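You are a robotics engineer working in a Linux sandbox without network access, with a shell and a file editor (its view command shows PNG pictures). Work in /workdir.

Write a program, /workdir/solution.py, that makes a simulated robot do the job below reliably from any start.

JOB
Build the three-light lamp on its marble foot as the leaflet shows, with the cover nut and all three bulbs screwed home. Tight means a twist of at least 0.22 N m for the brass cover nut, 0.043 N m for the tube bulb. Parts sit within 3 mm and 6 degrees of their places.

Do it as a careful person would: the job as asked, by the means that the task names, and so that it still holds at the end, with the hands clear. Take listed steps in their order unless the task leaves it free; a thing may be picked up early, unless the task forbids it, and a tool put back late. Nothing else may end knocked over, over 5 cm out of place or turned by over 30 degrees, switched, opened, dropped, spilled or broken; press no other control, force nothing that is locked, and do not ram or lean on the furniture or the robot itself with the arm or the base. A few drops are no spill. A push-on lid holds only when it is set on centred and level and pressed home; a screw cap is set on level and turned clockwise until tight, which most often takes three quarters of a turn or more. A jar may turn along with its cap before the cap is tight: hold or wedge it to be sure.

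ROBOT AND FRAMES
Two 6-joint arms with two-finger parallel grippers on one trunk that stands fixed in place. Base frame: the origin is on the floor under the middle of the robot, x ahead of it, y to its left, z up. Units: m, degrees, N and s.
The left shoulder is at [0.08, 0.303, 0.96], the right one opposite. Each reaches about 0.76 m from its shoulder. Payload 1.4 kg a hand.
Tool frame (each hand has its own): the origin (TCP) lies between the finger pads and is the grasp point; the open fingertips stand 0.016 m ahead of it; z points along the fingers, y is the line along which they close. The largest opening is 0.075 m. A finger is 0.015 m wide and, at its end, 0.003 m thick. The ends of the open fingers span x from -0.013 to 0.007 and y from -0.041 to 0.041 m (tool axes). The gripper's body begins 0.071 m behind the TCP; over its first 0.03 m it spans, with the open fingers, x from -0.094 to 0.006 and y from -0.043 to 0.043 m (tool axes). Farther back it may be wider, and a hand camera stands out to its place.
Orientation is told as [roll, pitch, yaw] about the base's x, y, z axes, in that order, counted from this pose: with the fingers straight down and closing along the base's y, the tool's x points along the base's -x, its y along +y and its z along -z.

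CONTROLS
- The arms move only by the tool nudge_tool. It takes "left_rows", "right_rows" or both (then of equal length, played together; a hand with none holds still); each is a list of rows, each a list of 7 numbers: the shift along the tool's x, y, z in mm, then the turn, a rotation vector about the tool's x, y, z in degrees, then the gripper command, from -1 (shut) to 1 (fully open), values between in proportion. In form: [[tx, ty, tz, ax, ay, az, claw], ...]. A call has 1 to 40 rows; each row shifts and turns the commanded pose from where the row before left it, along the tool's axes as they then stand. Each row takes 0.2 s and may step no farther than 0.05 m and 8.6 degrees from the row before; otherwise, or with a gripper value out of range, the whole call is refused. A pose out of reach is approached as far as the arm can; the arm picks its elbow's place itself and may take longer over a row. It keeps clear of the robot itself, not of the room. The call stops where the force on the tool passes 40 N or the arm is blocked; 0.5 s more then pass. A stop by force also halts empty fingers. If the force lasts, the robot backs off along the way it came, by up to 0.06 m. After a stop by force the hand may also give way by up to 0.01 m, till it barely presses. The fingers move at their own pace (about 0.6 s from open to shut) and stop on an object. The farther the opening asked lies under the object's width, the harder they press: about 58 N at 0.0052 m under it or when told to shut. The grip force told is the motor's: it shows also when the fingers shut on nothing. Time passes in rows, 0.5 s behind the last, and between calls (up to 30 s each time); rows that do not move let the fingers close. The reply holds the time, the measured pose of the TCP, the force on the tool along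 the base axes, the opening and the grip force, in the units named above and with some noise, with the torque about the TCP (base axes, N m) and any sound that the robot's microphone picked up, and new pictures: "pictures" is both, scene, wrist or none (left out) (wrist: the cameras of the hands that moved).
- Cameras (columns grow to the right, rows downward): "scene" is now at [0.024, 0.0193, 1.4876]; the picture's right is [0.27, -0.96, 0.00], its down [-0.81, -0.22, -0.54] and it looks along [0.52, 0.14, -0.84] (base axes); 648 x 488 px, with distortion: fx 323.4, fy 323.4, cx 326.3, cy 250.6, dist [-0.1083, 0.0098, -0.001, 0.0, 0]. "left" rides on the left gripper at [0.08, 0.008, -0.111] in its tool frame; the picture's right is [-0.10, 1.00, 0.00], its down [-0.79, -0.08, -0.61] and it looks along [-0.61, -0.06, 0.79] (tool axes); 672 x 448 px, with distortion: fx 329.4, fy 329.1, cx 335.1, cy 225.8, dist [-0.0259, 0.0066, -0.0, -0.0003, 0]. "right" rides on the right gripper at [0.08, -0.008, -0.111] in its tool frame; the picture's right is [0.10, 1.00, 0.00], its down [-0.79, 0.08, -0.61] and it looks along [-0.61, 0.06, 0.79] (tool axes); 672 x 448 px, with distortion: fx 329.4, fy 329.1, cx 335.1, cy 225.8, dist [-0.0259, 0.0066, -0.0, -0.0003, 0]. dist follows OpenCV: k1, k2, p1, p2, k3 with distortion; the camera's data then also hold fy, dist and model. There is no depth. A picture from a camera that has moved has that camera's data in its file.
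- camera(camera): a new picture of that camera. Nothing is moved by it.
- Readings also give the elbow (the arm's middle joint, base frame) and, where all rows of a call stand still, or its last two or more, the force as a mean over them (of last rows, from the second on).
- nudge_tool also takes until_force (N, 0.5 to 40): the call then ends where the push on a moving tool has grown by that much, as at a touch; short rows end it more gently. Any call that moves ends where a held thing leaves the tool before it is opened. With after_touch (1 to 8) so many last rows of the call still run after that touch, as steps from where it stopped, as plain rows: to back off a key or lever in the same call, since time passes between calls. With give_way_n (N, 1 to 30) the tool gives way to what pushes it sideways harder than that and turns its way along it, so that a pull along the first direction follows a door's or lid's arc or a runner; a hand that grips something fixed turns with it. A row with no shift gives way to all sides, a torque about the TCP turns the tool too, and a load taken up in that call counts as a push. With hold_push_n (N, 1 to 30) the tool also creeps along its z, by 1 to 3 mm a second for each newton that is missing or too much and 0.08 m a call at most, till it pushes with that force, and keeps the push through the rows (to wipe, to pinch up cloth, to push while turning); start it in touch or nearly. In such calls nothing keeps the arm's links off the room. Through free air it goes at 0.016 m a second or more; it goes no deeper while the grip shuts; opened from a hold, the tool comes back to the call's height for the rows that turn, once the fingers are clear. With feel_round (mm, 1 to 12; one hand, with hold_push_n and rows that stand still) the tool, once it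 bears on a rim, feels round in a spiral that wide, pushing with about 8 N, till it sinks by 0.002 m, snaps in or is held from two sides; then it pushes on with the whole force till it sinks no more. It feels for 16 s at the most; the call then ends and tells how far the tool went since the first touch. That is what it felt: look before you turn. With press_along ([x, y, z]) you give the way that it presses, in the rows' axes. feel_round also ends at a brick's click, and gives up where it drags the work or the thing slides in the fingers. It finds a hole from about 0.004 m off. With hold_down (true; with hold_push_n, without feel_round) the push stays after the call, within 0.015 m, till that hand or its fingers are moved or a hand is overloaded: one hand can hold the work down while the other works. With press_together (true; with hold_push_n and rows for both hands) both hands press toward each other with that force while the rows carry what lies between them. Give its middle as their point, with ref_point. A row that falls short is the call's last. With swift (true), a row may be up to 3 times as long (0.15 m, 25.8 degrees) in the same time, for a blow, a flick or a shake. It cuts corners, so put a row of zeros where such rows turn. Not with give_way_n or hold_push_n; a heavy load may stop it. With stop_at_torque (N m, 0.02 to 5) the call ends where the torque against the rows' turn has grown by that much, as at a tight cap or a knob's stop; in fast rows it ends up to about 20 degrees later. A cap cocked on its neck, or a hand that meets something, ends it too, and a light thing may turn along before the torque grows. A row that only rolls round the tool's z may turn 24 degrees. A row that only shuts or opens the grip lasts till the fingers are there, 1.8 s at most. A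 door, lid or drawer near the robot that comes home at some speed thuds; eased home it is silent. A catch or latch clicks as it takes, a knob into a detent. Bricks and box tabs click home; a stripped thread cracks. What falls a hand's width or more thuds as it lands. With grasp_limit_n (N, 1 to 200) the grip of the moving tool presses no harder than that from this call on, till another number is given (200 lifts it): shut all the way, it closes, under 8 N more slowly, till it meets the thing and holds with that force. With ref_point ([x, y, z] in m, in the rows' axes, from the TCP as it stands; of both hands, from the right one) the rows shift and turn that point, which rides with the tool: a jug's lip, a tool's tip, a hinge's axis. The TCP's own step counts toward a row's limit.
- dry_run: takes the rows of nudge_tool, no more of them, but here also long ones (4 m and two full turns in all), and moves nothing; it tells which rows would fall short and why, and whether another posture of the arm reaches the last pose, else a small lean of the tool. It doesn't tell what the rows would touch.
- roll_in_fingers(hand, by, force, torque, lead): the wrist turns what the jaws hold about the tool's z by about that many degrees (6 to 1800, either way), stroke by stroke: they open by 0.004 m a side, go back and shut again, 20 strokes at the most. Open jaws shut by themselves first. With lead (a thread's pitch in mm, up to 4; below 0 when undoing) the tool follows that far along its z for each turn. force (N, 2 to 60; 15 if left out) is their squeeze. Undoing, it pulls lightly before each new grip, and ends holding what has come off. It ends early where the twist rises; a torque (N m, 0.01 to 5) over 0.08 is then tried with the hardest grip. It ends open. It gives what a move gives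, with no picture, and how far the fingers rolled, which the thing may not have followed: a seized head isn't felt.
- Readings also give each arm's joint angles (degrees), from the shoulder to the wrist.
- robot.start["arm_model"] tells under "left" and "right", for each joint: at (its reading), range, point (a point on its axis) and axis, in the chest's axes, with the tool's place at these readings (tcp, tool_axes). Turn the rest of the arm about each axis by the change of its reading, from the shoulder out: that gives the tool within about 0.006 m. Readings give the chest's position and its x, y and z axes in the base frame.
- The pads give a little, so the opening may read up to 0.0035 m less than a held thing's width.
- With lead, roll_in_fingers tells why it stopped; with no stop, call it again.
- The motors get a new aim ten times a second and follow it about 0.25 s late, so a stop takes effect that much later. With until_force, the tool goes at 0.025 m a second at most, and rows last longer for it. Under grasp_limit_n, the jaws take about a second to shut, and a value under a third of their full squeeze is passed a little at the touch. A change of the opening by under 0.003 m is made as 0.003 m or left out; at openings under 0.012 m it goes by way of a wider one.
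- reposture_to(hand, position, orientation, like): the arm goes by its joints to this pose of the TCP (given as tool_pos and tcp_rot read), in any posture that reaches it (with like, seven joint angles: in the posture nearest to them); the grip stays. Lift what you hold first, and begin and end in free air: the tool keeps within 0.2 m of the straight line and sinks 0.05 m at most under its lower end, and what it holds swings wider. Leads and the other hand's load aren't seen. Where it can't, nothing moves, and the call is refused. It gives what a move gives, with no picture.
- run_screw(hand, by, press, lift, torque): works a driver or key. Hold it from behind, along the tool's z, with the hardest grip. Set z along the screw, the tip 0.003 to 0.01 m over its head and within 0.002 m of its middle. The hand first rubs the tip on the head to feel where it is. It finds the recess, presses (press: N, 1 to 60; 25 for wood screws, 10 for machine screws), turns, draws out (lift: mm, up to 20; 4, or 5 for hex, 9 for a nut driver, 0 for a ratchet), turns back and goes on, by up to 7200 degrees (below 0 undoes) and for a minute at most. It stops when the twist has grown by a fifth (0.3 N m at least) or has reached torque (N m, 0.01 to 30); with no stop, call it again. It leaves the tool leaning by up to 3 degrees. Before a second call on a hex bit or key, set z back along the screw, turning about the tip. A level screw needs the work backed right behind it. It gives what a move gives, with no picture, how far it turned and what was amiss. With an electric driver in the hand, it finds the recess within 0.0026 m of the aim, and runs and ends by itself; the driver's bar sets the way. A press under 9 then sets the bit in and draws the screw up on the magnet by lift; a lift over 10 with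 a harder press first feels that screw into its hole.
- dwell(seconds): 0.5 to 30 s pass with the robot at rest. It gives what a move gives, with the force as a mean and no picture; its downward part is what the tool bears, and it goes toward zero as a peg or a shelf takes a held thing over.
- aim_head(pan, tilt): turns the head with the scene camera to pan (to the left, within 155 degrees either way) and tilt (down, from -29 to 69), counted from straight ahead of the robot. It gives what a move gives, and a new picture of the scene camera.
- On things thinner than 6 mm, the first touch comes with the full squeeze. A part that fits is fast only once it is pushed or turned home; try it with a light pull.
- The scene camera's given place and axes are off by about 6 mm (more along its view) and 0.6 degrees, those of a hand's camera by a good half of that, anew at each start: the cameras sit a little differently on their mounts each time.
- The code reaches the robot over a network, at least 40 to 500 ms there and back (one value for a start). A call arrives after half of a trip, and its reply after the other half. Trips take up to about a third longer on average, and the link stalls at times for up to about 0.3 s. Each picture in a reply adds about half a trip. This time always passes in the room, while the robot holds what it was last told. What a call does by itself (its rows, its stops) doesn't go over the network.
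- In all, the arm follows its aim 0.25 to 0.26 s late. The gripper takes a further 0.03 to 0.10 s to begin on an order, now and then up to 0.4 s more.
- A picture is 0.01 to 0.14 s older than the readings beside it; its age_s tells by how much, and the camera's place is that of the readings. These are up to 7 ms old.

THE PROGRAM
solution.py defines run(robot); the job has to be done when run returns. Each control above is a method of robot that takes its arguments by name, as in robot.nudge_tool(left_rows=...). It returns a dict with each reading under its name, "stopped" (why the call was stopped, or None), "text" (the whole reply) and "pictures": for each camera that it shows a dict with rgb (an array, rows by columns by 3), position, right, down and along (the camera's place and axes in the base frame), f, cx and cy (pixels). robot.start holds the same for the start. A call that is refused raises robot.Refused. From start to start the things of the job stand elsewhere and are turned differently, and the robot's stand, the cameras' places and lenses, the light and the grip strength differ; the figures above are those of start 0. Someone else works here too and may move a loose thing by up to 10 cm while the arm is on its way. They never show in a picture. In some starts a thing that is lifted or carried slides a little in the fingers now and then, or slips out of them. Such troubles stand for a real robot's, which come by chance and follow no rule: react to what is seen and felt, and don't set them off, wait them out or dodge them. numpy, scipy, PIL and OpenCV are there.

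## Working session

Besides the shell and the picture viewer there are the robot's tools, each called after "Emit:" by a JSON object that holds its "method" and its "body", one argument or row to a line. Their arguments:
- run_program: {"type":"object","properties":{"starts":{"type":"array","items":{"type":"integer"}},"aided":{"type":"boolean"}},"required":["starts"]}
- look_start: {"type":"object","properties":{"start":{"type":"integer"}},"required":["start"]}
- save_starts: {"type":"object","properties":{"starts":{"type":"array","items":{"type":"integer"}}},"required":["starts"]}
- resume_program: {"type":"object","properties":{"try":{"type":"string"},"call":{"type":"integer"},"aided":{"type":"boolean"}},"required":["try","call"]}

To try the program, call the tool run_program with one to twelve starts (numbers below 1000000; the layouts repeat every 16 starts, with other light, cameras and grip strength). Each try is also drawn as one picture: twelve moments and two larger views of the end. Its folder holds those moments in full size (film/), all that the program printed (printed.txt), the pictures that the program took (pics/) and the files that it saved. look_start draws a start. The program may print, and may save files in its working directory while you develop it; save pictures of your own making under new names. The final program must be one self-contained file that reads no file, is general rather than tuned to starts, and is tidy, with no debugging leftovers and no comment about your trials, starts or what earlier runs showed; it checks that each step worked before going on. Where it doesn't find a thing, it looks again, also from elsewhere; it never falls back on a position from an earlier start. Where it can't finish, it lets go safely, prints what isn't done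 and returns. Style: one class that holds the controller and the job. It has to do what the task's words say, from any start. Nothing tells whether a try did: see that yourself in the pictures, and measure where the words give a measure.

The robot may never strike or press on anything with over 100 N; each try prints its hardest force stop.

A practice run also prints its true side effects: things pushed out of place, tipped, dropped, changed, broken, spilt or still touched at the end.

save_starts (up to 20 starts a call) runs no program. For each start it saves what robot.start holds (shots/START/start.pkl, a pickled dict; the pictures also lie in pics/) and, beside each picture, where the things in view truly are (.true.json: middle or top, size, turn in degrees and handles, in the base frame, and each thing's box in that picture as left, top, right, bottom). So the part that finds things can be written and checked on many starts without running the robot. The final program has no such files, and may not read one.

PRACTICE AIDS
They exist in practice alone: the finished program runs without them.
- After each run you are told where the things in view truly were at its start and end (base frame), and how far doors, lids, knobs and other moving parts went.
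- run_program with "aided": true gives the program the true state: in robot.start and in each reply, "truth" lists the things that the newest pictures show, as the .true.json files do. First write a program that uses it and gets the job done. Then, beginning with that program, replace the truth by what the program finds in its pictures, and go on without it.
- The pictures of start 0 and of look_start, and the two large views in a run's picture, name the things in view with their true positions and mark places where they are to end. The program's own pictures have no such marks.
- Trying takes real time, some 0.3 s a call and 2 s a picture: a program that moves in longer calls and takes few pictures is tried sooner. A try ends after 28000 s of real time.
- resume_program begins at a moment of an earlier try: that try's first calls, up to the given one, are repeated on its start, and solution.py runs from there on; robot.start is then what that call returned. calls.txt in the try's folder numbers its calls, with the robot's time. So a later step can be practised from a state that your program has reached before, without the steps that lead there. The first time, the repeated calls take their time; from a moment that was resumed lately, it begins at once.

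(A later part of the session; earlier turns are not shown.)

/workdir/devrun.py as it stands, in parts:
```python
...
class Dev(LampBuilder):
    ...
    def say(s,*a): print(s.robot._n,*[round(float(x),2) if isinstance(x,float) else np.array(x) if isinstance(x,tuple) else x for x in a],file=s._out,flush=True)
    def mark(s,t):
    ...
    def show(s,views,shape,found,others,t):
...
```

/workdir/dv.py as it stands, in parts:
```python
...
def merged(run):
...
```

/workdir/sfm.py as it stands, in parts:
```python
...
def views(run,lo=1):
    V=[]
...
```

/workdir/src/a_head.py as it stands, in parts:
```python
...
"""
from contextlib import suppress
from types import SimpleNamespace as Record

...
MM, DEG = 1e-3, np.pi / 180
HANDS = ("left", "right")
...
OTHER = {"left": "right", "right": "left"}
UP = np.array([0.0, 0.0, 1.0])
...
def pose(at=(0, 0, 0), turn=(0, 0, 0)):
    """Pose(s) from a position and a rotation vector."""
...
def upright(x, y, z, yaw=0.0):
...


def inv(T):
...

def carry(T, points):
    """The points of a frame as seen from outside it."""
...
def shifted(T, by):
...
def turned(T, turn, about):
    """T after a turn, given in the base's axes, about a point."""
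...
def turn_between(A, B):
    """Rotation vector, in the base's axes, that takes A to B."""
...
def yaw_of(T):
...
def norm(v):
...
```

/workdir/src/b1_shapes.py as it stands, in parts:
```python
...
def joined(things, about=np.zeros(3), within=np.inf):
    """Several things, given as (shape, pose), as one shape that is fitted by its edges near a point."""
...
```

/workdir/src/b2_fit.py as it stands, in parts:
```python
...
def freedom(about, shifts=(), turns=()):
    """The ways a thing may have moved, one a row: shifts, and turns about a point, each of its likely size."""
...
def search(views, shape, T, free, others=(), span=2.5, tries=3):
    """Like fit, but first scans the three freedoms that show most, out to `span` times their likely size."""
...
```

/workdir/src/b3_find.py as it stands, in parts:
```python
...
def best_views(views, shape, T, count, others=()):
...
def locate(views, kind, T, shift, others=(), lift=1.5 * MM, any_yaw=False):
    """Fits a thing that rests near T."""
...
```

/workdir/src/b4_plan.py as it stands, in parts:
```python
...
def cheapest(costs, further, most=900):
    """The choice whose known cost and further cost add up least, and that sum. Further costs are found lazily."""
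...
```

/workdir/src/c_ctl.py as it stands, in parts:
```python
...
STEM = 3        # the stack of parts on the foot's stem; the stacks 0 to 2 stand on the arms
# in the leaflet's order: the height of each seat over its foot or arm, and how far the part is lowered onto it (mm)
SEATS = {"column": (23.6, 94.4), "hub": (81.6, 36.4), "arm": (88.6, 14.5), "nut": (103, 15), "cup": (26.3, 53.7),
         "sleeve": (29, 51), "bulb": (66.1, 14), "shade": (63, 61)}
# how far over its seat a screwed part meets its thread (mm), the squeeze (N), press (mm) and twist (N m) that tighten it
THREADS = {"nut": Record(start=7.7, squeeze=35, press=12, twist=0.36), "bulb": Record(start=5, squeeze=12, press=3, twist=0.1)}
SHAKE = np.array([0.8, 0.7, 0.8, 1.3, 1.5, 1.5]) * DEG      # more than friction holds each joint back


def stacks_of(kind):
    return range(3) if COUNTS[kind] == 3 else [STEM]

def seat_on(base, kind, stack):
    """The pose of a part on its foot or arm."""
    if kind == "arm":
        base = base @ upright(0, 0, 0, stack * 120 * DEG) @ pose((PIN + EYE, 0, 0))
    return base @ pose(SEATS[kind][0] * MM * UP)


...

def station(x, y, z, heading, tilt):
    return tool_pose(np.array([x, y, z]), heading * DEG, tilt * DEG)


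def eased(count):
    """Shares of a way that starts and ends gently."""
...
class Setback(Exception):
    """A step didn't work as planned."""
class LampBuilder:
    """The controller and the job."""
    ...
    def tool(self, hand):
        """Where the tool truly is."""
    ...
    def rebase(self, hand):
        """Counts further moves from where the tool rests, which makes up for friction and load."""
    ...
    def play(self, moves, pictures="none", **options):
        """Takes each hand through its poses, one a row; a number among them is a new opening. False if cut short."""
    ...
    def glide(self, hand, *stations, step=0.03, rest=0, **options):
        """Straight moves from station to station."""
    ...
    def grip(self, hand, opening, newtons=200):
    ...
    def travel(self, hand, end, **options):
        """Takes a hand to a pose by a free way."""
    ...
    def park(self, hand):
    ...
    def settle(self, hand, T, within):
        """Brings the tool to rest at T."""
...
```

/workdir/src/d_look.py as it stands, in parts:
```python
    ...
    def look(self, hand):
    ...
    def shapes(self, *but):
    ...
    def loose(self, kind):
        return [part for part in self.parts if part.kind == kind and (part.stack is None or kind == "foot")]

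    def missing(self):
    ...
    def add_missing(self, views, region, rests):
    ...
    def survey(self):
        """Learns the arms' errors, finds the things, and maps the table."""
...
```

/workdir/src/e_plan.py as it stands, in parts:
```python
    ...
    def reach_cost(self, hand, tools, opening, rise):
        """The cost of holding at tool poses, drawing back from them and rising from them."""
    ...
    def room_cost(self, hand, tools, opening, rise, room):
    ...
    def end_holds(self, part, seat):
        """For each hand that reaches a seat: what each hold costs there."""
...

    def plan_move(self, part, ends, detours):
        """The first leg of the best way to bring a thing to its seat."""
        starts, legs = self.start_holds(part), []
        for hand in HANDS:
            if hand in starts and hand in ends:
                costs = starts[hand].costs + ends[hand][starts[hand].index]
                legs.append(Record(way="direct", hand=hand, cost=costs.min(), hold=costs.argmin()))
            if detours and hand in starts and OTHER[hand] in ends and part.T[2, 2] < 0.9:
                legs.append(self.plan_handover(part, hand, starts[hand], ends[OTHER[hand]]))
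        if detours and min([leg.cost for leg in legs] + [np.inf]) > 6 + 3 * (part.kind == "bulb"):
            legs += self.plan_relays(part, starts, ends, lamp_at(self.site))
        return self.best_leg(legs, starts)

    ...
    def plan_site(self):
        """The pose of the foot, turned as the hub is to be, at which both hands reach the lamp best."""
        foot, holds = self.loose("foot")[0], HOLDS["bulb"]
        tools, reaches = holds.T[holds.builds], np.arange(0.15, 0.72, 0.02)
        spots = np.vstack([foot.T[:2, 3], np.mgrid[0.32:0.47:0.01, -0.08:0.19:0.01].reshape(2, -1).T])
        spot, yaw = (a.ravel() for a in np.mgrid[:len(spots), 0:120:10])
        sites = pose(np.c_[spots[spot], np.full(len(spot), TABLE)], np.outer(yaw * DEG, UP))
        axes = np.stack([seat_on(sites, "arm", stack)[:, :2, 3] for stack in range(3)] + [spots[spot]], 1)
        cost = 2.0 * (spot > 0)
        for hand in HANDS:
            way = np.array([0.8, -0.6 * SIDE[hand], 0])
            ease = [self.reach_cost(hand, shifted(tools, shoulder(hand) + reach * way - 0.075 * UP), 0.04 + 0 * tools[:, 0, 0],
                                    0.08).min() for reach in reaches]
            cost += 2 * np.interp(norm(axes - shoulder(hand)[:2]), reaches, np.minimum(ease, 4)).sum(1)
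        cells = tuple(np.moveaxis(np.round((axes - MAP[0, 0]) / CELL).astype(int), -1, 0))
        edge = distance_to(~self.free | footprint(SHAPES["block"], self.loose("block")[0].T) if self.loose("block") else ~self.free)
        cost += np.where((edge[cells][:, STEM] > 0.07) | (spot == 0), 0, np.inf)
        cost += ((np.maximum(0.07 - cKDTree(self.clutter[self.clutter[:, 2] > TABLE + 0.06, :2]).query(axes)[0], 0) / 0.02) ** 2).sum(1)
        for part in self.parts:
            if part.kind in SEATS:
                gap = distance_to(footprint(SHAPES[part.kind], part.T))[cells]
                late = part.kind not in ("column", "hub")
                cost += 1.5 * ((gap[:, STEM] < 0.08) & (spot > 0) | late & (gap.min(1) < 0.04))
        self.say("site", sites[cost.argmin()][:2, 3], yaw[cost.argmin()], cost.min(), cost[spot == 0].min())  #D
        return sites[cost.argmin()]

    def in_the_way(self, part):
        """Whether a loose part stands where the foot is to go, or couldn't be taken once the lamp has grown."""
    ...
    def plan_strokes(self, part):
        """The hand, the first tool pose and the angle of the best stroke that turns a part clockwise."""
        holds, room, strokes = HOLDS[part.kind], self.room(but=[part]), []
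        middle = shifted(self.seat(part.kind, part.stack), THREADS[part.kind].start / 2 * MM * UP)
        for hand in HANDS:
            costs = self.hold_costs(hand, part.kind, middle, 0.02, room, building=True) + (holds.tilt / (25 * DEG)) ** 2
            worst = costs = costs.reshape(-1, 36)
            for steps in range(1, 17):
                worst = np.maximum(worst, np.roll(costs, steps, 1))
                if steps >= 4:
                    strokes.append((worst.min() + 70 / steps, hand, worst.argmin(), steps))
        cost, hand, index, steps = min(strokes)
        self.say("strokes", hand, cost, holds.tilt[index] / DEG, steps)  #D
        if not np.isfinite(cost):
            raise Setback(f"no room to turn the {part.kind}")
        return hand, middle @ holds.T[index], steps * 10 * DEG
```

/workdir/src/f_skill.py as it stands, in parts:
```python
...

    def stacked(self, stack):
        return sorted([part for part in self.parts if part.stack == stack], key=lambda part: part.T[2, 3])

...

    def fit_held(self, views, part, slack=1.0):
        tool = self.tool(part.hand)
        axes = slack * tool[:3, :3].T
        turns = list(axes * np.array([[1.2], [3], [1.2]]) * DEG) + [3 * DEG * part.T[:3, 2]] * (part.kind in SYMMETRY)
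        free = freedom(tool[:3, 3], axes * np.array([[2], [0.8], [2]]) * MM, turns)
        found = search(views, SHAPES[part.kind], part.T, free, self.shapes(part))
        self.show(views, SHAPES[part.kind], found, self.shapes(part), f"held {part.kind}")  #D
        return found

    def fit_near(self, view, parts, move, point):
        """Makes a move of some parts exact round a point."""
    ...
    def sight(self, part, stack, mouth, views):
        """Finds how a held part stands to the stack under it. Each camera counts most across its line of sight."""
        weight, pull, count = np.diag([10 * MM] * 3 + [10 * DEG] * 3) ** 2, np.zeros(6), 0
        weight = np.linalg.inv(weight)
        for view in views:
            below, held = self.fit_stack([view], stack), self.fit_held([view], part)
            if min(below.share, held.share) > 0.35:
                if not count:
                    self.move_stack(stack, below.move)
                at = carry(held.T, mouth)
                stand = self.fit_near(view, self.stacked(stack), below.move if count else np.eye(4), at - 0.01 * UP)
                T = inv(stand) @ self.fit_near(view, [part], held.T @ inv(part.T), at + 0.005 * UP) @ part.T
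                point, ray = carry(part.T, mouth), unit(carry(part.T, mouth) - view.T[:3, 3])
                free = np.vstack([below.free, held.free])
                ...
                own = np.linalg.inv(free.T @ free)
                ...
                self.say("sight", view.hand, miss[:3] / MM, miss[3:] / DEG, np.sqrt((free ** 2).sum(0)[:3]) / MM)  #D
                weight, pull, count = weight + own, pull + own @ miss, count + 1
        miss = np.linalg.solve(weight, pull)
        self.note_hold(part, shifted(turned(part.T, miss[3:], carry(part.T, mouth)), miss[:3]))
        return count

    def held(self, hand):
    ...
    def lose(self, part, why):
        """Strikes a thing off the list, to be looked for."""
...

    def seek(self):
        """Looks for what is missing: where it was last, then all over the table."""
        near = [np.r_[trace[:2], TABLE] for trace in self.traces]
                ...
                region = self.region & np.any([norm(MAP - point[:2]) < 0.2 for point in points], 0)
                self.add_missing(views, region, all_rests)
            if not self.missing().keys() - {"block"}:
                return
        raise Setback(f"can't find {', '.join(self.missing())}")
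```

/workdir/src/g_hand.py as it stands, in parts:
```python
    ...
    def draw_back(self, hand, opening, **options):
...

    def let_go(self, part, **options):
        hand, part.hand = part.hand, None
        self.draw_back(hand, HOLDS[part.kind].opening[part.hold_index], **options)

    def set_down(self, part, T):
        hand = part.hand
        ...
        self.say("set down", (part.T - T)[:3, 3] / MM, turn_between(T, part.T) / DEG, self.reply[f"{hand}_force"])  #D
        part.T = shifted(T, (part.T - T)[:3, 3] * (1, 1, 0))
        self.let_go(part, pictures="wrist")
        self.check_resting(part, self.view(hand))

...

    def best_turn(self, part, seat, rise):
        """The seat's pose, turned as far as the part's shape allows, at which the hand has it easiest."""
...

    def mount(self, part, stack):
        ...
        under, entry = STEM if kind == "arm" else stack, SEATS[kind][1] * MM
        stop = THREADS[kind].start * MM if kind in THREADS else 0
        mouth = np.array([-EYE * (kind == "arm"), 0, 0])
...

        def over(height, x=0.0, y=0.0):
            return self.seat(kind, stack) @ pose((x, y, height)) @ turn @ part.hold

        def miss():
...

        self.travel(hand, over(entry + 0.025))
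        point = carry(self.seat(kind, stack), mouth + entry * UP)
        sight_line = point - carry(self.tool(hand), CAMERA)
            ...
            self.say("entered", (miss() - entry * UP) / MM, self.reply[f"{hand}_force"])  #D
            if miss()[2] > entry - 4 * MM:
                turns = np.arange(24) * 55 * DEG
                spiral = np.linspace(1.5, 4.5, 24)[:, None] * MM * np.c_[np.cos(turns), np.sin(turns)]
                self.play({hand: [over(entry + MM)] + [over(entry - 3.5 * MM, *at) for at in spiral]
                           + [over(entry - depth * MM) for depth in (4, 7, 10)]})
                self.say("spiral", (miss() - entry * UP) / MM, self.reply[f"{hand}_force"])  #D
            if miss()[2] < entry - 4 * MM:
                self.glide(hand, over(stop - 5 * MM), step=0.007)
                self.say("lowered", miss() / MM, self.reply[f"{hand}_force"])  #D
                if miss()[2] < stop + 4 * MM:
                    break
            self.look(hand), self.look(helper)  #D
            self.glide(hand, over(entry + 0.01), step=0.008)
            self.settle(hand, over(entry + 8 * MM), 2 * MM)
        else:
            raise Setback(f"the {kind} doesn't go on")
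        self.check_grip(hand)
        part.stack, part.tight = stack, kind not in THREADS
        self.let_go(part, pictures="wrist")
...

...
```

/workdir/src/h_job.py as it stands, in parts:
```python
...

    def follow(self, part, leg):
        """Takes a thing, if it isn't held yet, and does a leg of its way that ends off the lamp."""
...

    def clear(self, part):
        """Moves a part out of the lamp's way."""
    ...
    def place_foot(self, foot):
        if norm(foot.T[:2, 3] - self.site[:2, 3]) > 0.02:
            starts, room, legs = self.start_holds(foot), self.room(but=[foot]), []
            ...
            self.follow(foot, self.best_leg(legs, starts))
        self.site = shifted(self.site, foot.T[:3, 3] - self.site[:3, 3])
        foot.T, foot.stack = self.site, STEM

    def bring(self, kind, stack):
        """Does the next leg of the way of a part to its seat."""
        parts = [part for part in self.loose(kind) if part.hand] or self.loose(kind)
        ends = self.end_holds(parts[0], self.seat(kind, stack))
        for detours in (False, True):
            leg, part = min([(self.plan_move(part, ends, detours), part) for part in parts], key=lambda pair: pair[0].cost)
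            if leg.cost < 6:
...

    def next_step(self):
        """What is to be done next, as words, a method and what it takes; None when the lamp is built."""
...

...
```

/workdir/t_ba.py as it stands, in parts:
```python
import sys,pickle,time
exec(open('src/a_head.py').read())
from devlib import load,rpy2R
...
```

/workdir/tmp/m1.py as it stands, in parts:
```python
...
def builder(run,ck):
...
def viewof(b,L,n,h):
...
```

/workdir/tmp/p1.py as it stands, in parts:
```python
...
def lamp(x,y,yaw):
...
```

```bash
cd /workdir
grep -v "  fit" runs/018_start1/dev.txt | cut -c1-170 | tail -48; grep "fit stack0" runs/023_start1/dev.txt; cat runs/018_start1/solution.py | tail -40
```

```text
163 settle left [ 0.8 -5.5 -2.6] [-1.2 -0.3 -0.2]
164 settle left [ 2.   1.3 -3.5] [ 0.5 -0.4  0.1]
165 settle left [-0.2  0.6 -1.8] [0.5 0.1 0.3]
167 0 True None w 26.7 26.7 turn 151.53 dz -0.91 [-0.4  0.8 -2.7] [-0.6, 0.2, 0.1] [0.02, -0.06, 0.06] []
168    nut [1.  0.8 8. ] 0.7
172 1 True None w 26.7 26.6 turn 151.93 dz -0.88 [-0.6  0.3 -2.7] [-1.9, 0.2, 0.8] [-0.06, -0.04, 0.06] []
176 2 True None w 26.6 26.6 turn 151.55 dz -0.54 [ 0.1  1.  -2.6] [0.2, -0.4, 0.9] [0.15, 0.25, 0.05] []
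177    nut [0.7 0.6 6.6] 0.67
181 3 True None w 26.6 26.5 turn 152.1 dz -0.66 [-0.2  0.1 -3.2] [-1.6, 1.0, 0.8] [-0.12, -0.02, 0.04] []
185 4 True None w 26.7 26.6 turn 151.49 dz -0.84 [-1.  -1.5 -1.9] [-2.6, 0.5, 0.8] [-0.08, 0.06, 0.07] []
186    nut [0.8 0.3 5.7] 0.67
190 5 True None w 26.7 26.6 turn 151.63 dz -0.54 [-0.   0.5 -1.2] [0.3, -1.0, 1.8] [0.0, 0.09, 0.02] []
194 6 True None w 26.7 26.6 turn 152.34 dz -0.93 [-0.2  0.2 -2.8] [-2.5, 1.0, 0.1] [-0.05, -0.21, 0.06] []
195    nut [0.4 0.5 4.5] 0.65
199 7 True None w 26.7 26.6 turn 151.72 dz -0.53 [-0.1  0.3 -2. ] [-2.3, -0.8, -0.4] [-0.08, -0.14, 0.06] []
203 8 True None w 26.7 26.7 turn 151.94 dz -0.86 [-0.5 -0.8 -2.4] [-2.0, -0.6, 0.5] [0.04, 0.03, 0.05] []
204    nut [0.3 0.7 3.3] 0.62
208 9 True None w 26.7 26.6 turn 151.74 dz -0.89 [ 0.   0.  -3.3] [-4.4, -0.5, -0.4] [-0.06, -0.2, 0.07] []
212 10 True None w 26.7 26.6 turn 151.73 dz -0.41 [ 0.1  0.3 -3. ] [-0.5, -2.4, 0.5] [0.08, -0.06, 0.06] []
213    nut [0.2 0.6 2.2] 0.63
217 11 True None w 26.7 26.7 turn 151.92 dz -0.97 [ 0.2 -0.3 -0.8] [-0.3, -0.7, 1.5] [0.07, 0.23, 0.06] []
221 12 True None w 26.7 26.6 turn 151.6 dz -0.6 [-0.4 -0.8 -2.3] [0.7, -1.1, 1.7] [-0.02, 0.16, 0.05] []
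222    nut [0.5 0.6 1.6] 0.66
226 13 True None w 26.7 26.6 turn 151.88 dz -0.91 [ 0.2  0.4 -0.3] [-0.3, -0.6, 0.6] [0.1, 0.3, -0.04] []
230 14 False stopped in row 11 (left hand): the torque grew by the amount asked; the commanded pose is now the measured one w 26.7 26.7 turn 80.79 dz -0.19 [ 0.8  0.9 -1.
231    nut [0.1 0.3 0.1] 0.75
231 ===== stopped clock 586.8 real 319 cpu 2
411   fit stack0 l 0.67 1524 [ 0.4 -0.4 -0.5  0.1 -0.9 -0.5]
417   fit stack0 l 0.68 1502 [ 0.3 -0.2 -0.4  0.2 -0.9  0.4]
423   fit stack0 l 0.68 1564 [ 0.4 -0.4 -0.7  0.3 -0.8 -0.2]
429   fit stack0 l 0.7 1449 [ 0.4  0.1 -0.5  0.3 -0.9 -0.2]
435   fit stack0 l 0.72 1561 [ 0.3 -0.1 -0.4  0.5 -0.8 -0.2]
441   fit stack0 l 0.7 1474 [ 0.3  0.  -0.4  0.5 -1.  -0.3]
447   fit stack0 l 0.71 1526 [ 0.5 -2.1 -0.5  0.7 -0.9  0.1]
453   fit stack0 l 0.7 1511 [ 0.2 -2.7 -0.6  0.4 -1.  -0.3]
459   fit stack0 l 0.68 1538 [ 0.4 -2.2 -0.6  0.6 -0.9 -0.4]
465   fit stack0 l 0.7 1503 [ 0.1 -2.5 -0.8  0.8 -0.8  0.1]
471   fit stack0 l 0.69 1549 [ 0.2 -3.  -0.7  0.8 -0.8 -0.2]
477   fit stack0 l 0.71 1487 [ 0.1 -3.  -0.4  0.6 -0.8 -0.1]
483   fit stack0 l 0.7 1475 [-1.3  1.2 -0.3  0.4 -0.9  0. ]
import sys
sys.path.insert(0,'/workdir')
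from devrun import *
def run(robot):
    b=Dev(robot,('017_start1',160))
    try:
        part=[p for p in b.parts if p.kind=='nut'][0];H=HOLDS['nut'];h='left'
        t=list(np.round(TILTS/DEG)).index(15);T0=shifted(part.T,5*MM*UP)@H.T[t*36+31];c=part.T[:3,3]
        def at(a,dz=0): return shifted(turned(T0,-a*DEG*UP,c),dz*MM*UP)
        b.opening[h]=.04
        b.travel(h,T0@pose((0,0,-BACK)));b.glide(h,T0,step=.01);b.settle(h,T0,MM)
        for k in range(16):
            w=b.grip(h,0,30);z0=b.tool(h)[2,3]
            ok=b.play({h:[at(a,-3*min(1,a/30)) for a in np.arange(8,153,8)]},stop_at_torque=.3)
            r=b.reply
            b.say(k,ok,r['stopped'],'w',w/MM,b.width(h)/MM,'turn',-turn_between(T0,b.tool(h))[2]/DEG,'dz',(b.tool(h)[2,3]-z0)/MM,(b.tool(h)-T0)[:3,3]/MM,r[h+'_force'],r[h+'_moment'],[l for l in r['text'].split('\n') if not l.startswith(('left','right','chest','head','clock'))])
            if k%2==0 or not ok:
                v=b.look('right');below=b.fit_stack([v],STEM)
                f=locate([v],'nut',below.move@shifted(part.T,4*MM*UP),1.5*MM,b.shapes(part),3*MM);b.say('   nut',(inv(below.move@b.seat('nut',STEM))@f.T)[:3,3]/MM,f.share)
            if not ok: b.mark('stopped');break
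            b.grip(h,.04);b.rebase(h)
            b.play({h:[at(a) for a in np.arange(144,-1,-8)]})
    except Exception:
        b.say(traceback.format_exc())
```

```bash
cd /workdir && cp -r src tmp/src_bak4 && python - <<'E'
def sub(f,a,b,c=1):
    s=open(f).read();assert a in s,(f,a);open(f,'w').write(s.replace(a,b,c))
def between(f,a,b,new):
    s=open(f).read();i=s.index(a);j=s.index(b,i) if b else len(s);open(f,'w').write(s[:i]+new+s[j:])
between('src/c_ctl.py','SEATS = {','SHAKE =','''SEATS = {"column": (23.6, 94.4), "hub": (81.6, 36.4), "arm": (88.6, 14.5), "nut": (103, 15), "cup": (26.3, 53.7),
         "sleeve": (29, 51), "bulb": (66.6, 13.5), "shade": (63, 61.5)}
# how far over its seat a screwed part meets its thread, and how near its seat it is seen when home (mm);
# the squeeze (N), press (mm) and twist (N m) that tighten it; how far the fingers slip round it, if it gives no stop
THREADS = {"nut": Record(start=7.7, home=1.4, squeeze=35, press=12, twist=0.3, slip=np.inf),
           "bulb": Record(start=6, home=0.7, squeeze=11, press=3, twist=0.13, slip=150 * DEG)}
HANGING = turned(np.eye(4), (0, 3 * DEG, 0), (-EYE, 0, 0))      # how an arm hangs till the nut holds it
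''')
between('src/c_ctl.py','def seat_on(','def station','''def seat_on(foot, kind, stack):
    """The pose of a part when it is home, on a foot that stands there."""
    if stack != STEM:
        foot = foot @ upright(0, 0, 0, stack * 120 * DEG) @ pose((PIN + EYE, 0, SEATS["arm"][0] * MM))
    return foot if kind in ("foot", "arm") else foot @ pose(SEATS[kind][0] * MM * UP)


def lamp_at(foot, before=None):
    """The shapes and poses of the lamp's parts, up to a kind."""
    kinds = takewhile(lambda kind: kind != before, ["foot", *SEATS])
    return [(SHAPES[kind], seat_on(foot, kind, stack)) for kind in kinds for stack in stacks_of(kind)]


''')
sub('src/a_head.py','from types import','from itertools import takewhile\nfrom types import')
between('src/f_skill.py','    def stacked(','    def fit_held','''    def lamp(self, but=None):
        return [part for part in self.parts if part.stack is not None and part is not but]

    def stacked(self, stack, but=None):
        return [part for part in self.lamp(but) if part.stack == stack]

    def mounted(self, kind, stack):
        return next((part for part in self.stacked(stack) if part.kind == kind), None)

    def seat(self, kind, stack):
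        return seat_on(self.site, kind, stack)

    def move_lamp(self, move):
        self.site = move @ self.site
        for part in self.lamp():
            part.T = self.seat(part.kind, part.stack) @ part.perch

    def fit_parts(self, views, parts, free, start=np.eye(4)):
        """The move that lays some of the lamp's parts on what the views show."""
        shape = joined([(SHAPES[part.kind], part.T) for part in parts])
        others = [(SHAPES[part.kind], (np.eye(4) if part.stack is None else start) @ part.T)
                  for part in self.parts if not any(part is member for member in parts)]
        found = search(views, shape, start, free, others)
        self.show(views, shape, found, others, f"parts{len(parts)}")  #D
        return found

    def follow_lamp(self, views, but=None):
        """Finds where the lamp now stands: work on it may have shifted or turned it."""
        self.move_lamp(upright(*self.site[:2, 3], TABLE, yaw_of(self.site)) @ inv(self.site))
        parts, middle = self.lamp(but), self.site[:3, 3]
        keyed = any(part.kind in SYMMETRY for part in parts)
        free = freedom(middle, np.diag([3, 3, 1.5]) * MM, [2 * keyed * DEG * UP])
        found = self.fit_parts(views, parts, free)
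        if found.share < 0.45 and keyed:
            turns = [turned(np.eye(4), yaw * DEG * UP, middle) for yaw in range(-60, 60, 8)]
            found = max([found] + [self.fit_parts(views, parts, free, turn) for turn in turns], key=lambda found: found.share)
        if found.share < 0.33:
            self.lose(self.mounted("foot", STEM), "isn't where it was")
        self.say("lamp", (carry(found.T, middle) - middle) / MM, yaw_of(found.T) / DEG, found.share)  #D
        self.move_lamp(found.T)

    def fit_stack(self, view, stack, but=None):
        parts = self.stacked(stack, but)
        keyed = any(part.kind in SYMMETRY for part in parts)
        return self.fit_parts([view], parts, freedom(self.seat("foot", stack)[:3, 3], np.diag([2, 2, 1.2]) * MM,
                                                     np.diag([0.6, 0.6, 1.5 * keyed]) * DEG))

''')
between('src/f_skill.py','        weight, pull, count = np.diag','                point, ray =','''        weight, pull = np.diag(np.repeat([10 * MM, 10 * DEG], 3) ** -2), np.zeros(6)
        self.follow_lamp(views)
        for view in views:
            below, held = self.fit_stack(view, stack), self.fit_held([view], part)
            if min(below.share, held.share) > 0.35:
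                at = carry(held.T, mouth)
                stand = self.fit_near(view, self.stacked(stack), below.T, at - 0.01 * UP)
                T = inv(stand) @ self.fit_near(view, [part], held.T @ inv(part.T), at + 0.005 * UP) @ part.T
''')
sub('src/f_skill.py','''                weight, pull, count = weight + own, pull + own @ miss, count + 1
''','''                weight, pull = weight + own, pull + own @ miss
''')
sub('src/f_skill.py','''        return count
''','')
E
sed -n 62,100p src/f_skill.py
```

```text
        shape = joined([(SHAPES[part.kind], move @ part.T) for part in parts], point, 0.034)
        found = fit([view], shape, np.eye(4), freedom(point, 0.5 * MM * np.eye(3), 0.5 * DEG * np.eye(3)), self.shapes(*parts), reach=1.6)
        shape.corners = shape.spots  #D
        self.show([view], shape, found, self.shapes(*parts), "near")  #D
        return found.T @ move

    def note_hold(self, part, T):
        self.say("hold moved", part.kind, (inv(self.tool(part.hand)) @ T)[:3, 3] / MM - inv(part.hold)[:3, 3] / MM,  #D
                 turn_between(part.T, T) @ self.tool(part.hand)[:3, :3] / DEG)  #D
        part.T, part.hold = T, inv(T) @ self.tool(part.hand)

    def sight(self, part, stack, mouth, views):
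        """Finds how a held part stands to the stack under it. Each camera counts most across its line of sight."""
        weight, pull = np.diag(np.repeat([10 * MM, 10 * DEG], 3) ** -2), np.zeros(6)
        self.follow_lamp(views)
        for view in views:
            below, held = self.fit_stack(view, stack), self.fit_held([view], part)
            if min(below.share, held.share) > 0.35:
                at = carry(held.T, mouth)
                stand = self.fit_near(view, self.stacked(stack), below.T, at - 0.01 * UP)
                T = inv(stand) @ self.fit_near(view, [part], held.T @ inv(part.T), at + 0.005 * UP) @ part.T
                point, ray = carry(part.T, mouth), unit(carry(part.T, mouth) - view.T[:3, 3])
                free = np.vstack([below.free, held.free])
                free = np.vstack([np.c_[free[:, :3] + np.cross(free[:, 3:], point), free[:, 3:]], np.r_[1.2 * MM * ray, 0, 0, 0],
                                  np.diag([0.15 * MM] * 3 + [0.3 * DEG] * 3)])
                own = np.linalg.inv(free.T @ free)
                miss = np.r_[carry(T, mouth) - point, turn_between(part.T, T)]
                self.say("sight", view.hand, miss[:3] / MM, miss[3:] / DEG, np.sqrt((free ** 2).sum(0)[:3]) / MM)  #D
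                weight, pull = weight + own, pull + own @ miss
        miss = np.linalg.solve(weight, pull)
        self.note_hold(part, shifted(turned(part.T, miss[3:], carry(part.T, mouth)), miss[:3]))

    def held(self, hand):
        return next((part for part in self.parts if part.hand == hand), None)

    def lose(self, part, why):
        """Strikes a thing off the list, to be looked for."""
        self.parts = [other for other in self.parts if other is not part]
        self.traces.append(part.T[:3, 3])
```

```bash
cd /workdir && cat > tmp/ed.py <<'E'
def sub(f,a,b,c=1):
    f='/workdir/src/'+f;s=open(f).read();assert a in s,(f,a);open(f,'w').write(s.replace(a,b,c))
def between(f,a,b,new):
    f='/workdir/src/'+f;s=open(f).read();i=s.index(a);j=s.index(b,i) if b else len(s);open(f,'w').write(s[:i]+new+s[j:])
E
python - <<'E'
import sys;sys.path.insert(0,'tmp')
from ed import *
between('f_skill.py','    def follow_lamp','    def fit_stack','''    def follow_lamp(self, views, but=None):
        """Finds where the lamp now stands: work on it may have shifted or turned it."""
        self.move_lamp(upright(*self.site[:2, 3], TABLE, yaw_of(self.site)) @ inv(self.site))
        parts, middle = self.lamp(but), self.site[:3, 3]
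        keyed, tries = any(part.kind in SYMMETRY for part in parts), []
        free = freedom(middle, np.diag([3, 3, 1.5]) * MM, [2 * keyed * DEG * UP])
        for view, yaw in [(view, 0) for view in views] + [(views[-1], yaw) for yaw in range(-60, 60, 8) if keyed]:
            tries.append(self.fit_parts([view], parts, free, turned(np.eye(4), yaw * DEG * UP, middle)))
            if not yaw and tries[-1].share > 0.45 and tries[-1].length > 150:
                break
        found = max(tries, key=lambda found: found.share * min(found.length, 150))
        self.say("lamp", (carry(found.T, middle) - middle) / MM, yaw_of(found.T) / DEG, found.share, len(tries))  #D
        if found.share < 0.33:
            self.lose(self.mounted("foot", STEM), "isn't where it was")
        self.move_lamp(found.T)

''')
sub('f_skill.py','''    def seek(self):
''','''    def fit_seated(self, part, views):
        """A mounted part's pose over its seat, by the view that shows it best."""
        tries = []
        for view in views:
            below = self.fit_stack(view, STEM if part.kind == "arm" else part.stack, but=part).T
            others = [(SHAPES[other.kind], below @ other.T) for other in self.lamp(part)]
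            found = locate([view], part.kind, below @ part.T, 1.5 * MM, others, 2.5 * MM)
            self.show([view], SHAPES[part.kind], found, others, "seated")  #D
            found.T = inv(below @ self.seat(part.kind, part.stack)) @ found.T
            self.say("seated", found.T[:3, 3] / MM, found.share, round(found.length))  #D
            tries.append(found)
        return max(tries, key=lambda found: found.share * min(found.length, 300) ** 0.5)

    def check_seat(self, part, views):
        """Makes sure that a part sits where it was put. Returns how far a screwed part has still to go."""
        self.follow_lamp(views, but=part)
        found = self.fit_seated(part, views)
        height = found.T[2, 3]
        if found.share < 0.35:
            self.lose(part, "isn't on its seat")
        if height - part.perch[2, 3] > 3 * MM and part.kind not in THREADS:
            part.T, part.stack = self.seat(part.kind, part.stack) @ found.T, None
            raise Setback(f"the {part.kind} isn't down on its seat")
        if part.kind in THREADS:
            part.perch = pose(height * UP)
        return height

    def add_mounted(self, kind, stack, views):
        """Looks whether a lost part has come down on its seat."""
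        part = Record(kind=kind, hand=None, stack=stack, cleared=True, tight=kind not in THREADS, perch=first_perch(kind))
        part.T = self.seat(kind, stack) @ part.perch
        found = self.fit_seated(part, best_views(views, SHAPES[kind], part.T, 3, self.shapes()) or views)
        if found.share > 0.55 and found.length > 100 and (found.T - part.perch)[2, 3] < 3 * MM:
            self.parts.append(part)

    def seek(self):
''')
sub('f_skill.py','''                self.add_missing(views, region, all_rests)
''','''                self.add_missing(views, region, all_rests)
                if (place := self.next_place()) and place[0] in self.missing() and not self.mounted(*place):
                    self.add_mounted(*place, views)
''')
sub('c_ctl.py','''def lamp_at(''','''def first_perch(kind):
    """How a part rests over its seat when it has just been put on."""
    return HANGING if kind == "arm" else pose(THREADS[kind].start * MM * UP) if kind in THREADS else np.eye(4)


def lamp_at(''')
between('g_hand.py','    def best_turn','    def mount','')
sub('e_plan.py','    def plan_move(self, part, ends, detours):','''    def best_turn(self, part, seat):
        """The turn on its seat, among those that a held part's shape allows, at which the hand has it easiest; its cost."""
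        turns, rise = SPINS[::{"arm": 36, "hub": 12}.get(part.kind, 1)], SEATS[part.kind][1] * MM + 0.03
        tools, opening = seat @ turns @ part.hold, np.full(len(turns), HOLDS[part.kind].opening[part.hold_index])
        room = self.room(but=[part])
        k, cost = cheapest(self.reach_cost(part.hand, tools, opening, rise),
                           lambda k: self.room_cost(part.hand, tools[k], opening[k], rise, room))
        return turns[k or 0], cost

    def plan_move(self, part, seat, ends, detours):''')
sub('e_plan.py','''                costs = starts[hand].costs + ends[hand][starts[hand].index]
''','''                costs = starts[hand].costs + ends[hand][starts[hand].index]
                if part.hand:
                    costs[0] = self.best_turn(part, seat)[1] / 2 if HOLDS[part.kind].builds[part.hold_index] else np.inf
''')
sub('e_plan.py','axes = np.stack([seat_on(sites, "arm", stack)','axes = np.stack([seat_on(sites, "arm", stack)')
between('g_hand.py','        stop = THREADS[kind].start','        def over','''        stop, mouth = first_perch(kind)[2, 3] * (kind in THREADS), np.array([-EYE * (kind == "arm"), 0, 0])
        turn, cost = self.best_turn(part, self.seat(kind, stack))
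        if not np.isfinite(cost):
            raise Setback(f"the {kind} can't be brought to its seat as it is held")

''')
between('g_hand.py','            if miss()[2] > entry - 4 * MM:','        else:\n            raise Setback(f"the {kind} doesn','''            if miss()[2] > entry - 4 * MM:
                feel_round(entry)
            if miss()[2] < entry - 4 * MM:
                self.glide(hand, over(stop - 5 * MM), step=0.007)
                self.say("lowered", miss() / MM, self.reply[f"{hand}_force"])  #D
                if miss()[2] > stop + 4 * MM:
                    feel_round(miss()[2])
                    self.glide(hand, over(stop - 5 * MM), step=0.007)
                if miss()[2] < stop + 4 * MM:
                    break
            self.look(hand), self.look(helper)  #D
            self.glide(hand, over(entry + 0.01), step=0.008)
            self.settle(hand, over(entry + 8 * MM), 2 * MM)
''')
sub('g_hand.py','''        self.travel(hand, over(entry + 0.025))
''','''        def feel_round(rim):
            turns = np.arange(24) * 55 * DEG
            spiral = np.linspace(1.5, 4.5, 24)[:, None] * MM * np.c_[np.cos(turns), np.sin(turns)]
            self.play({hand: [over(rim + MM)] + [over(rim - 3.5 * MM, *at) for at in spiral]
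                       + [over(rim - depth * MM) for depth in (4, 7, 10)]})
            self.say("spiral", (miss() - rim * UP) / MM, self.reply[f"{hand}_force"])  #D

        self.travel(hand, over(entry + 0.025))
''')
between('g_hand.py','        part.stack, part.tight = stack',None,'''        part.stack, part.tight, part.perch = stack, kind not in THREADS, first_perch(kind)
        part.hand, part.T = None, self.seat(kind, stack) @ part.perch
        self.draw_back(hand, HOLDS[kind].opening[part.hold_index], pictures="wrist")
        self.check_seat(part, [self.view(hand), self.look(helper)])

    def tighten(self, part):
        """Turns a nut or a bulb clockwise, stroke by stroke, till it is seen home and goes no farther."""
        thread, (hand, hold, sweep) = THREADS[part.kind], self.plan_strokes(part)
        width = GRIPS[part.kind][0][1] * MM
        stops = beyond = 0

        def at(angle, press=0.0):
            return self.seat(part.kind, part.stack) @ upright(0, 0, part.perch[2, 3] - press * MM, -angle) @ hold

        self.park(OTHER[hand])
        self.opening[hand] = width + 12 * MM
        self.travel(hand, at(0) @ pose((0, 0, -BACK)), pictures="wrist")
        self.check_seat(part, [self.view(hand)])
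        self.settle(hand, at(0) @ pose((0, 0, -0.025)), 1.5 * MM)
        self.glide(hand, at(0), step=0.008, pictures="wrist")
        for _ in range(int(10 * 360 * DEG / sweep)):
            if part.kind == "nut" and part.perch[2, 3] < MM:
                for stack in range(3):
                    self.mounted("arm", stack).perch = np.eye(4)
            home = self.check_seat(part, [self.view(hand)]) < thread.home * MM
            part.tight = home and (stops >= 2 or beyond > thread.slip)
            if part.tight or beyond > 720 * DEG:
                break
            self.play({hand: [at(0), 0.0]}, grasp_limit_n=thread.squeeze)
            if abs(self.width(hand) - width) > 4 * MM:
                raise Setback(f"the {part.kind} isn't between the fingers")
            angles = np.linspace(0, sweep, int(sweep / (8 * DEG)) + 2)[1:]
            free = self.play({hand: [at(angle, thread.press * min(1, angle / (25 * DEG))) for angle in angles] + [at(sweep)]},
                             stop_at_torque=thread.twist)
            angle = -turn_between(at(0), self.tool(hand))[2]
            stops, beyond = 0 if free else stops + 1, home * (beyond + angle)
            self.say("stroke", angle / DEG, stops, self.width(hand) / MM, (self.tool(hand) - at(angle))[:3, 3] / MM, self.reply[f"{hand}_force"], self.reply[f"{hand}_moment"] @ UP * 100)  #D
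            self.rebase(hand)
            back = [at(share * angle) for share in 1 - eased(int(abs(angle) / (14 * DEG)) + 2)]
            self.play({hand: [width + 12 * MM] + back + back[-1:]}, swift=True, pictures="wrist")
        self.draw_back(hand, width + 20 * MM)
        if not part.tight:
            raise Setback(f"the {part.kind} doesn't come tight")
''')
sub('g_hand.py','''    def let_go(self, part, **options):
        hand, part.hand = part.hand, None
        self.draw_back(hand, HOLDS[part.kind].opening[part.hold_index], **options)

''','')
sub('g_hand.py','''        part.T = shifted(T, (part.T - T)[:3, 3] * (1, 1, 0))
        self.let_go(part, pictures="wrist")
''','''        part.hand, part.T = None, shifted(T, (part.T - T)[:3, 3] * (1, 1, 0))
        self.draw_back(hand, HOLDS[part.kind].opening[part.hold_index], pictures="wrist")
''')
sub('e_plan.py','"""The hand, the first tool pose and the angle','"""The hand, the first hold and the angle')
sub('e_plan.py','return hand, middle @ holds.T[index], steps','return hand, holds.T[index], steps')
between('h_job.py','    def mounted(','    def follow(','')
sub('h_job.py','if norm(foot.T[:2, 3] - self.site[:2, 3]) > 0.02:','if norm(foot.T[:2, 3] - self.site[:2, 3]) > 0.02 and not self.lamp():')
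sub('h_job.py','''        self.site = shifted(self.site, foot.T[:3, 3] - self.site[:3, 3])
        foot.T, foot.stack = self.site, STEM
''','''        foot.stack, foot.perch, foot.tight = STEM, np.eye(4), True
        self.move_lamp(pose(foot.T[:3, 3] - self.site[:3, 3]))
''')
sub('h_job.py','''        ends = self.end_holds(parts[0], self.seat(kind, stack))
''','''        seat = self.seat(kind, stack)
        ends = self.end_holds(parts[0], seat)
''')
sub('h_job.py','self.plan_move(part, ends, detours)','self.plan_move(part, seat, ends, detours)')
between('h_job.py','    def next_step',None,'''    def open_places(self):
        """The kinds and stacks of the parts that aren't home yet, in the leaflet's order, far arms first."""
        stacks = sorted(range(3), key=lambda stack: -round(self.seat("arm", stack)[0, 3], 1)) + [STEM]
        return [(kind, stack) for kind in ["foot", *SEATS] for stack in stacks
                if stack in stacks_of(kind) and not ((part := self.mounted(kind, stack)) and part.tight)]

    def next_step(self):
        kind, stack = self.open_places()[0]
        self.mark(f"{kind} {stack}")  #D
        if self.traces or not (self.mounted(kind, stack) or self.loose(kind)):
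            self.seek()
        elif part := self.mounted(kind, stack):
            self.tighten(part)
        elif kind != "foot":
            self.bring(kind, stack)
        else:
            foot = self.loose("foot")[0]
            parts = [part for part in self.parts if part.kind in SEATS and not (foot.hand or self.lamp())]
            part = next((part for part in parts if part.hand), None) or next(
                (part for part in parts if not part.cleared and self.in_the_way(part)), None)
            self.clear(part) if part else self.place_foot(foot)

    def recover(self):
        """Brings empty hands away from whatever they were at."""
        for hand in HANDS:
            if not self.held(hand) and self.opening[hand] < 0.07:
                self.draw_back(hand, max(self.opening[hand], self.width(hand) + 0.02))
                self.grip(hand, 0.075)

    def leave(self):
        """Puts down what is still held, and takes the hands clear."""
        for hand in HANDS:
            with suppress(Setback):
                if part := self.held(hand):
                    self.clear(part)
            with suppress(Setback):
                self.park(hand)

    def work(self):
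        setbacks, left = 0, np.inf
        while self.open_places() and setbacks < 8:
            if len(self.open_places()) < left:
                setbacks, left = 0, len(self.open_places())
            try:
                self.next_step()
            except (Setback, self.robot.Refused) as setback:
                print(f"Setback: {setback}.")
                self.say("SETBACK", setback)  #D
                setbacks += 1
                self.recover()

    def build(self):
        self.survey()
        for _ in range(2):
            with suppress(Setback):
                if self.missing().keys() - {"block"}:
                    self.seek()
        if not self.loose("foot"):
            print("Not done: the lamp's foot wasn't found.")
            return
        self.site = self.plan_site()
        self.work()
        self.leave()
        self.mark("end")  #D
        left = Counter(kind for kind, _ in self.open_places())
        print("Not done: " + ", ".join(f"{count} x {kind}" for kind, count in left.items()) if left else "The lamp is built.")


def run(robot):
    LampBuilder(robot).build()
''')
sub('a_head.py','from contextlib','from collections import Counter\nfrom contextlib')
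sub('f_skill.py','''                if (place := self.next_place()) and place[0] in self.missing() and not self.mounted(*place):
                    self.add_mounted(*place, views)
''','''                for place in self.open_places()[:1] if self.lamp() else []:
                    if place[0] in self.missing().keys() - {"foot"} and not self.mounted(*place):
                        self.add_mounted(*place, views)
''')
sub('d_look.py','(part.stack is None or kind == "foot")','part.stack is None')
E
cat > solution.py <<'E'
import sys
sys.path.insert(0,'/workdir')
from devrun import *
def run(robot):
    b=Dev(robot,('022_start1',399))
    try:
        b.site=[p for p in b.parts if p.kind=='foot'][0].T
        for p in b.lamp():
            p.perch=first_perch('bulb') if p.kind=='bulb' else np.eye(4);p.tight=p.kind!='bulb'
        b.move_lamp(np.eye(4))
        b.work();b.leave();b.mark('end')
    except Exception:
        b.say(traceback.format_exc())
E
python - <<'E'
import sys;sys.path.insert(0,'/workdir');sys.path.insert(0,'/workdir/tmp')
from m1 import *
b=builder('022_start1',399);L=merged('runs/022_start1')
b.say=lambda *a:print(*a);b.show=lambda *a:None
b.site=[p for p in b.parts if p.kind=='foot'][0].T
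for p in b.lamp():
    p.perch=first_perch('bulb') if p.kind=='bulb' else np.eye(4);p.tight=p.kind!='bulb'
b.move_lamp(np.eye(4));print(b.open_places())
import time
vs=[viewof(b,L,398,'left'),viewof(b,L,399,'right')]
t=time.time();print(b.check_seat(b.mounted('bulb',0),vs),time.time()-t)
t=time.time();b.move_lamp(turned(np.eye(4),31*DEG*UP,b.site[:3,3]));b.follow_lamp(vs,b.mounted('bulb',0));print(time.time()-t)
E
```

```text
[('bulb', 0), ('bulb', 1), ('bulb', 2), ('shade', 0), ('shade', 1), ('shade', 2)]
lamp [0.98 2.68 2.31] 0.00812079029708722 0.7017586187044894 1
seated [-0.68  0.51  5.77] 0.650599175287187 211
seated [-1.52 -0.7   6.02] 0.870202694165605 190
0.006015174755786279 0.22719621658325195
lamp [-1.44 -2.49  0.1 ] -31.050647201140915 0.7515418220551146 17
4.879657983779907
```

Emit:
{"method": "resume_program", "body": {
  "try": "022_start1",
  "call": 399
}}

```text
start 1: the program ran to its end; ended at 2033 s after 297 calls; force stops 0; side effects: none; picture: runs/024_start1/film.png
truly, at the start (base frame, m): marble lamp foot middle [0.383, 0.036, 0.799], turned -89.0 degrees; turned red column middle [0.468, -0.108, 0.769], turned -114.0 degrees; brass arm hub middle [0.38, -0.143, 0.751], turned 23.0 degrees; black lamp arm middle [0.27, -0.296, 0.78], turned -90.0 degrees; brass drip cup middle [0.281, 0.19, 0.745], turned -69.0 degrees; cream candle sleeve middle [0.262, 0.09, 0.765], turned -103.0 degrees; indigo candle shade middle [0.25, 0.501, 0.775], turned 17.0 degrees; black lamp arm middle [0.269, -0.203, 0.78], turned 179.0 degrees; brass drip cup middle [0.367, 0.188, 0.745], turned 44.0 degrees; cream candle sleeve middle [0.236, 0.276, 0.765], turned -125.0 degrees; indigo candle shade middle [0.392, 0.45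, 0.775], turned -98.0 degrees; black lamp arm middle [0.396, -0.342, 0.78], turned -84.0 degrees; brass drip cup middle [0.47, 0.154, 0.745], turned -84.0 degrees; cream candle sleeve middle [0.315, 0.292, 0.765], turned -63.0 degrees; indigo candle shade middle [0.422, 0.303, 0.775], turned -86.0 degrees; brass cover nut middle [0.249, -0.001, 0.761], turned -11.0 degrees
truly, at the end (base frame, m): marble lamp foot middle [0.349, 0.022, 0.799], turned -139.0 degrees; turned red column middle [0.349, 0.022, 0.793], turned -163.0 degrees; brass arm hub middle [0.349, 0.022, 0.833], turned -80.0 degrees; black lamp arm middle [0.29, 0.013, 0.87], turned -173.0 degrees; brass drip cup middle [0.408, -0.053, 0.861], turned -92.0 degrees; cream candle sleeve middle [0.385, 0.11, 0.884], turned -79.0 degrees; indigo candle shade middle [0.25, 0.501, 0.775], turned 17.0 degrees; black lamp arm middle [0.372, 0.078, 0.87], turned 67.0 degrees; brass drip cup middle [0.256, 0.009, 0.861], turned 2.0 degrees; cream candle sleeve middle [0.408, -0.053, 0.884], turned -121.0 degrees; indigo candle shade middle [0.392, 0.45, 0.775], turned -98.0 degrees; black lamp arm middle [0.386, -0.025, 0.87], turned -52.0 degrees; brass drip cup middle [0.385, 0.109, 0.861], turned -148.0 degrees; cream candle sleeve middle [0.255, 0.009, 0.884], turned -169.0 degrees; indigo candle shade middle [0.422, 0.303, 0.775], turned -86.0 degrees; brass cover nut middle [0.349, 0.022, 0.866], turned 15.0 degrees
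Setback: the foot isn't where it was.
Setback: the bulb isn't between the fingers.
Setback: the bulb isn't on its seat.
Setback: can't find bulb.
Setback: can't find bulb.
Setback: can't find bulb.
Setback: no way to move the bulb.
Setback: no way to move the bulb.
Setback: no way to move the bulb.
```

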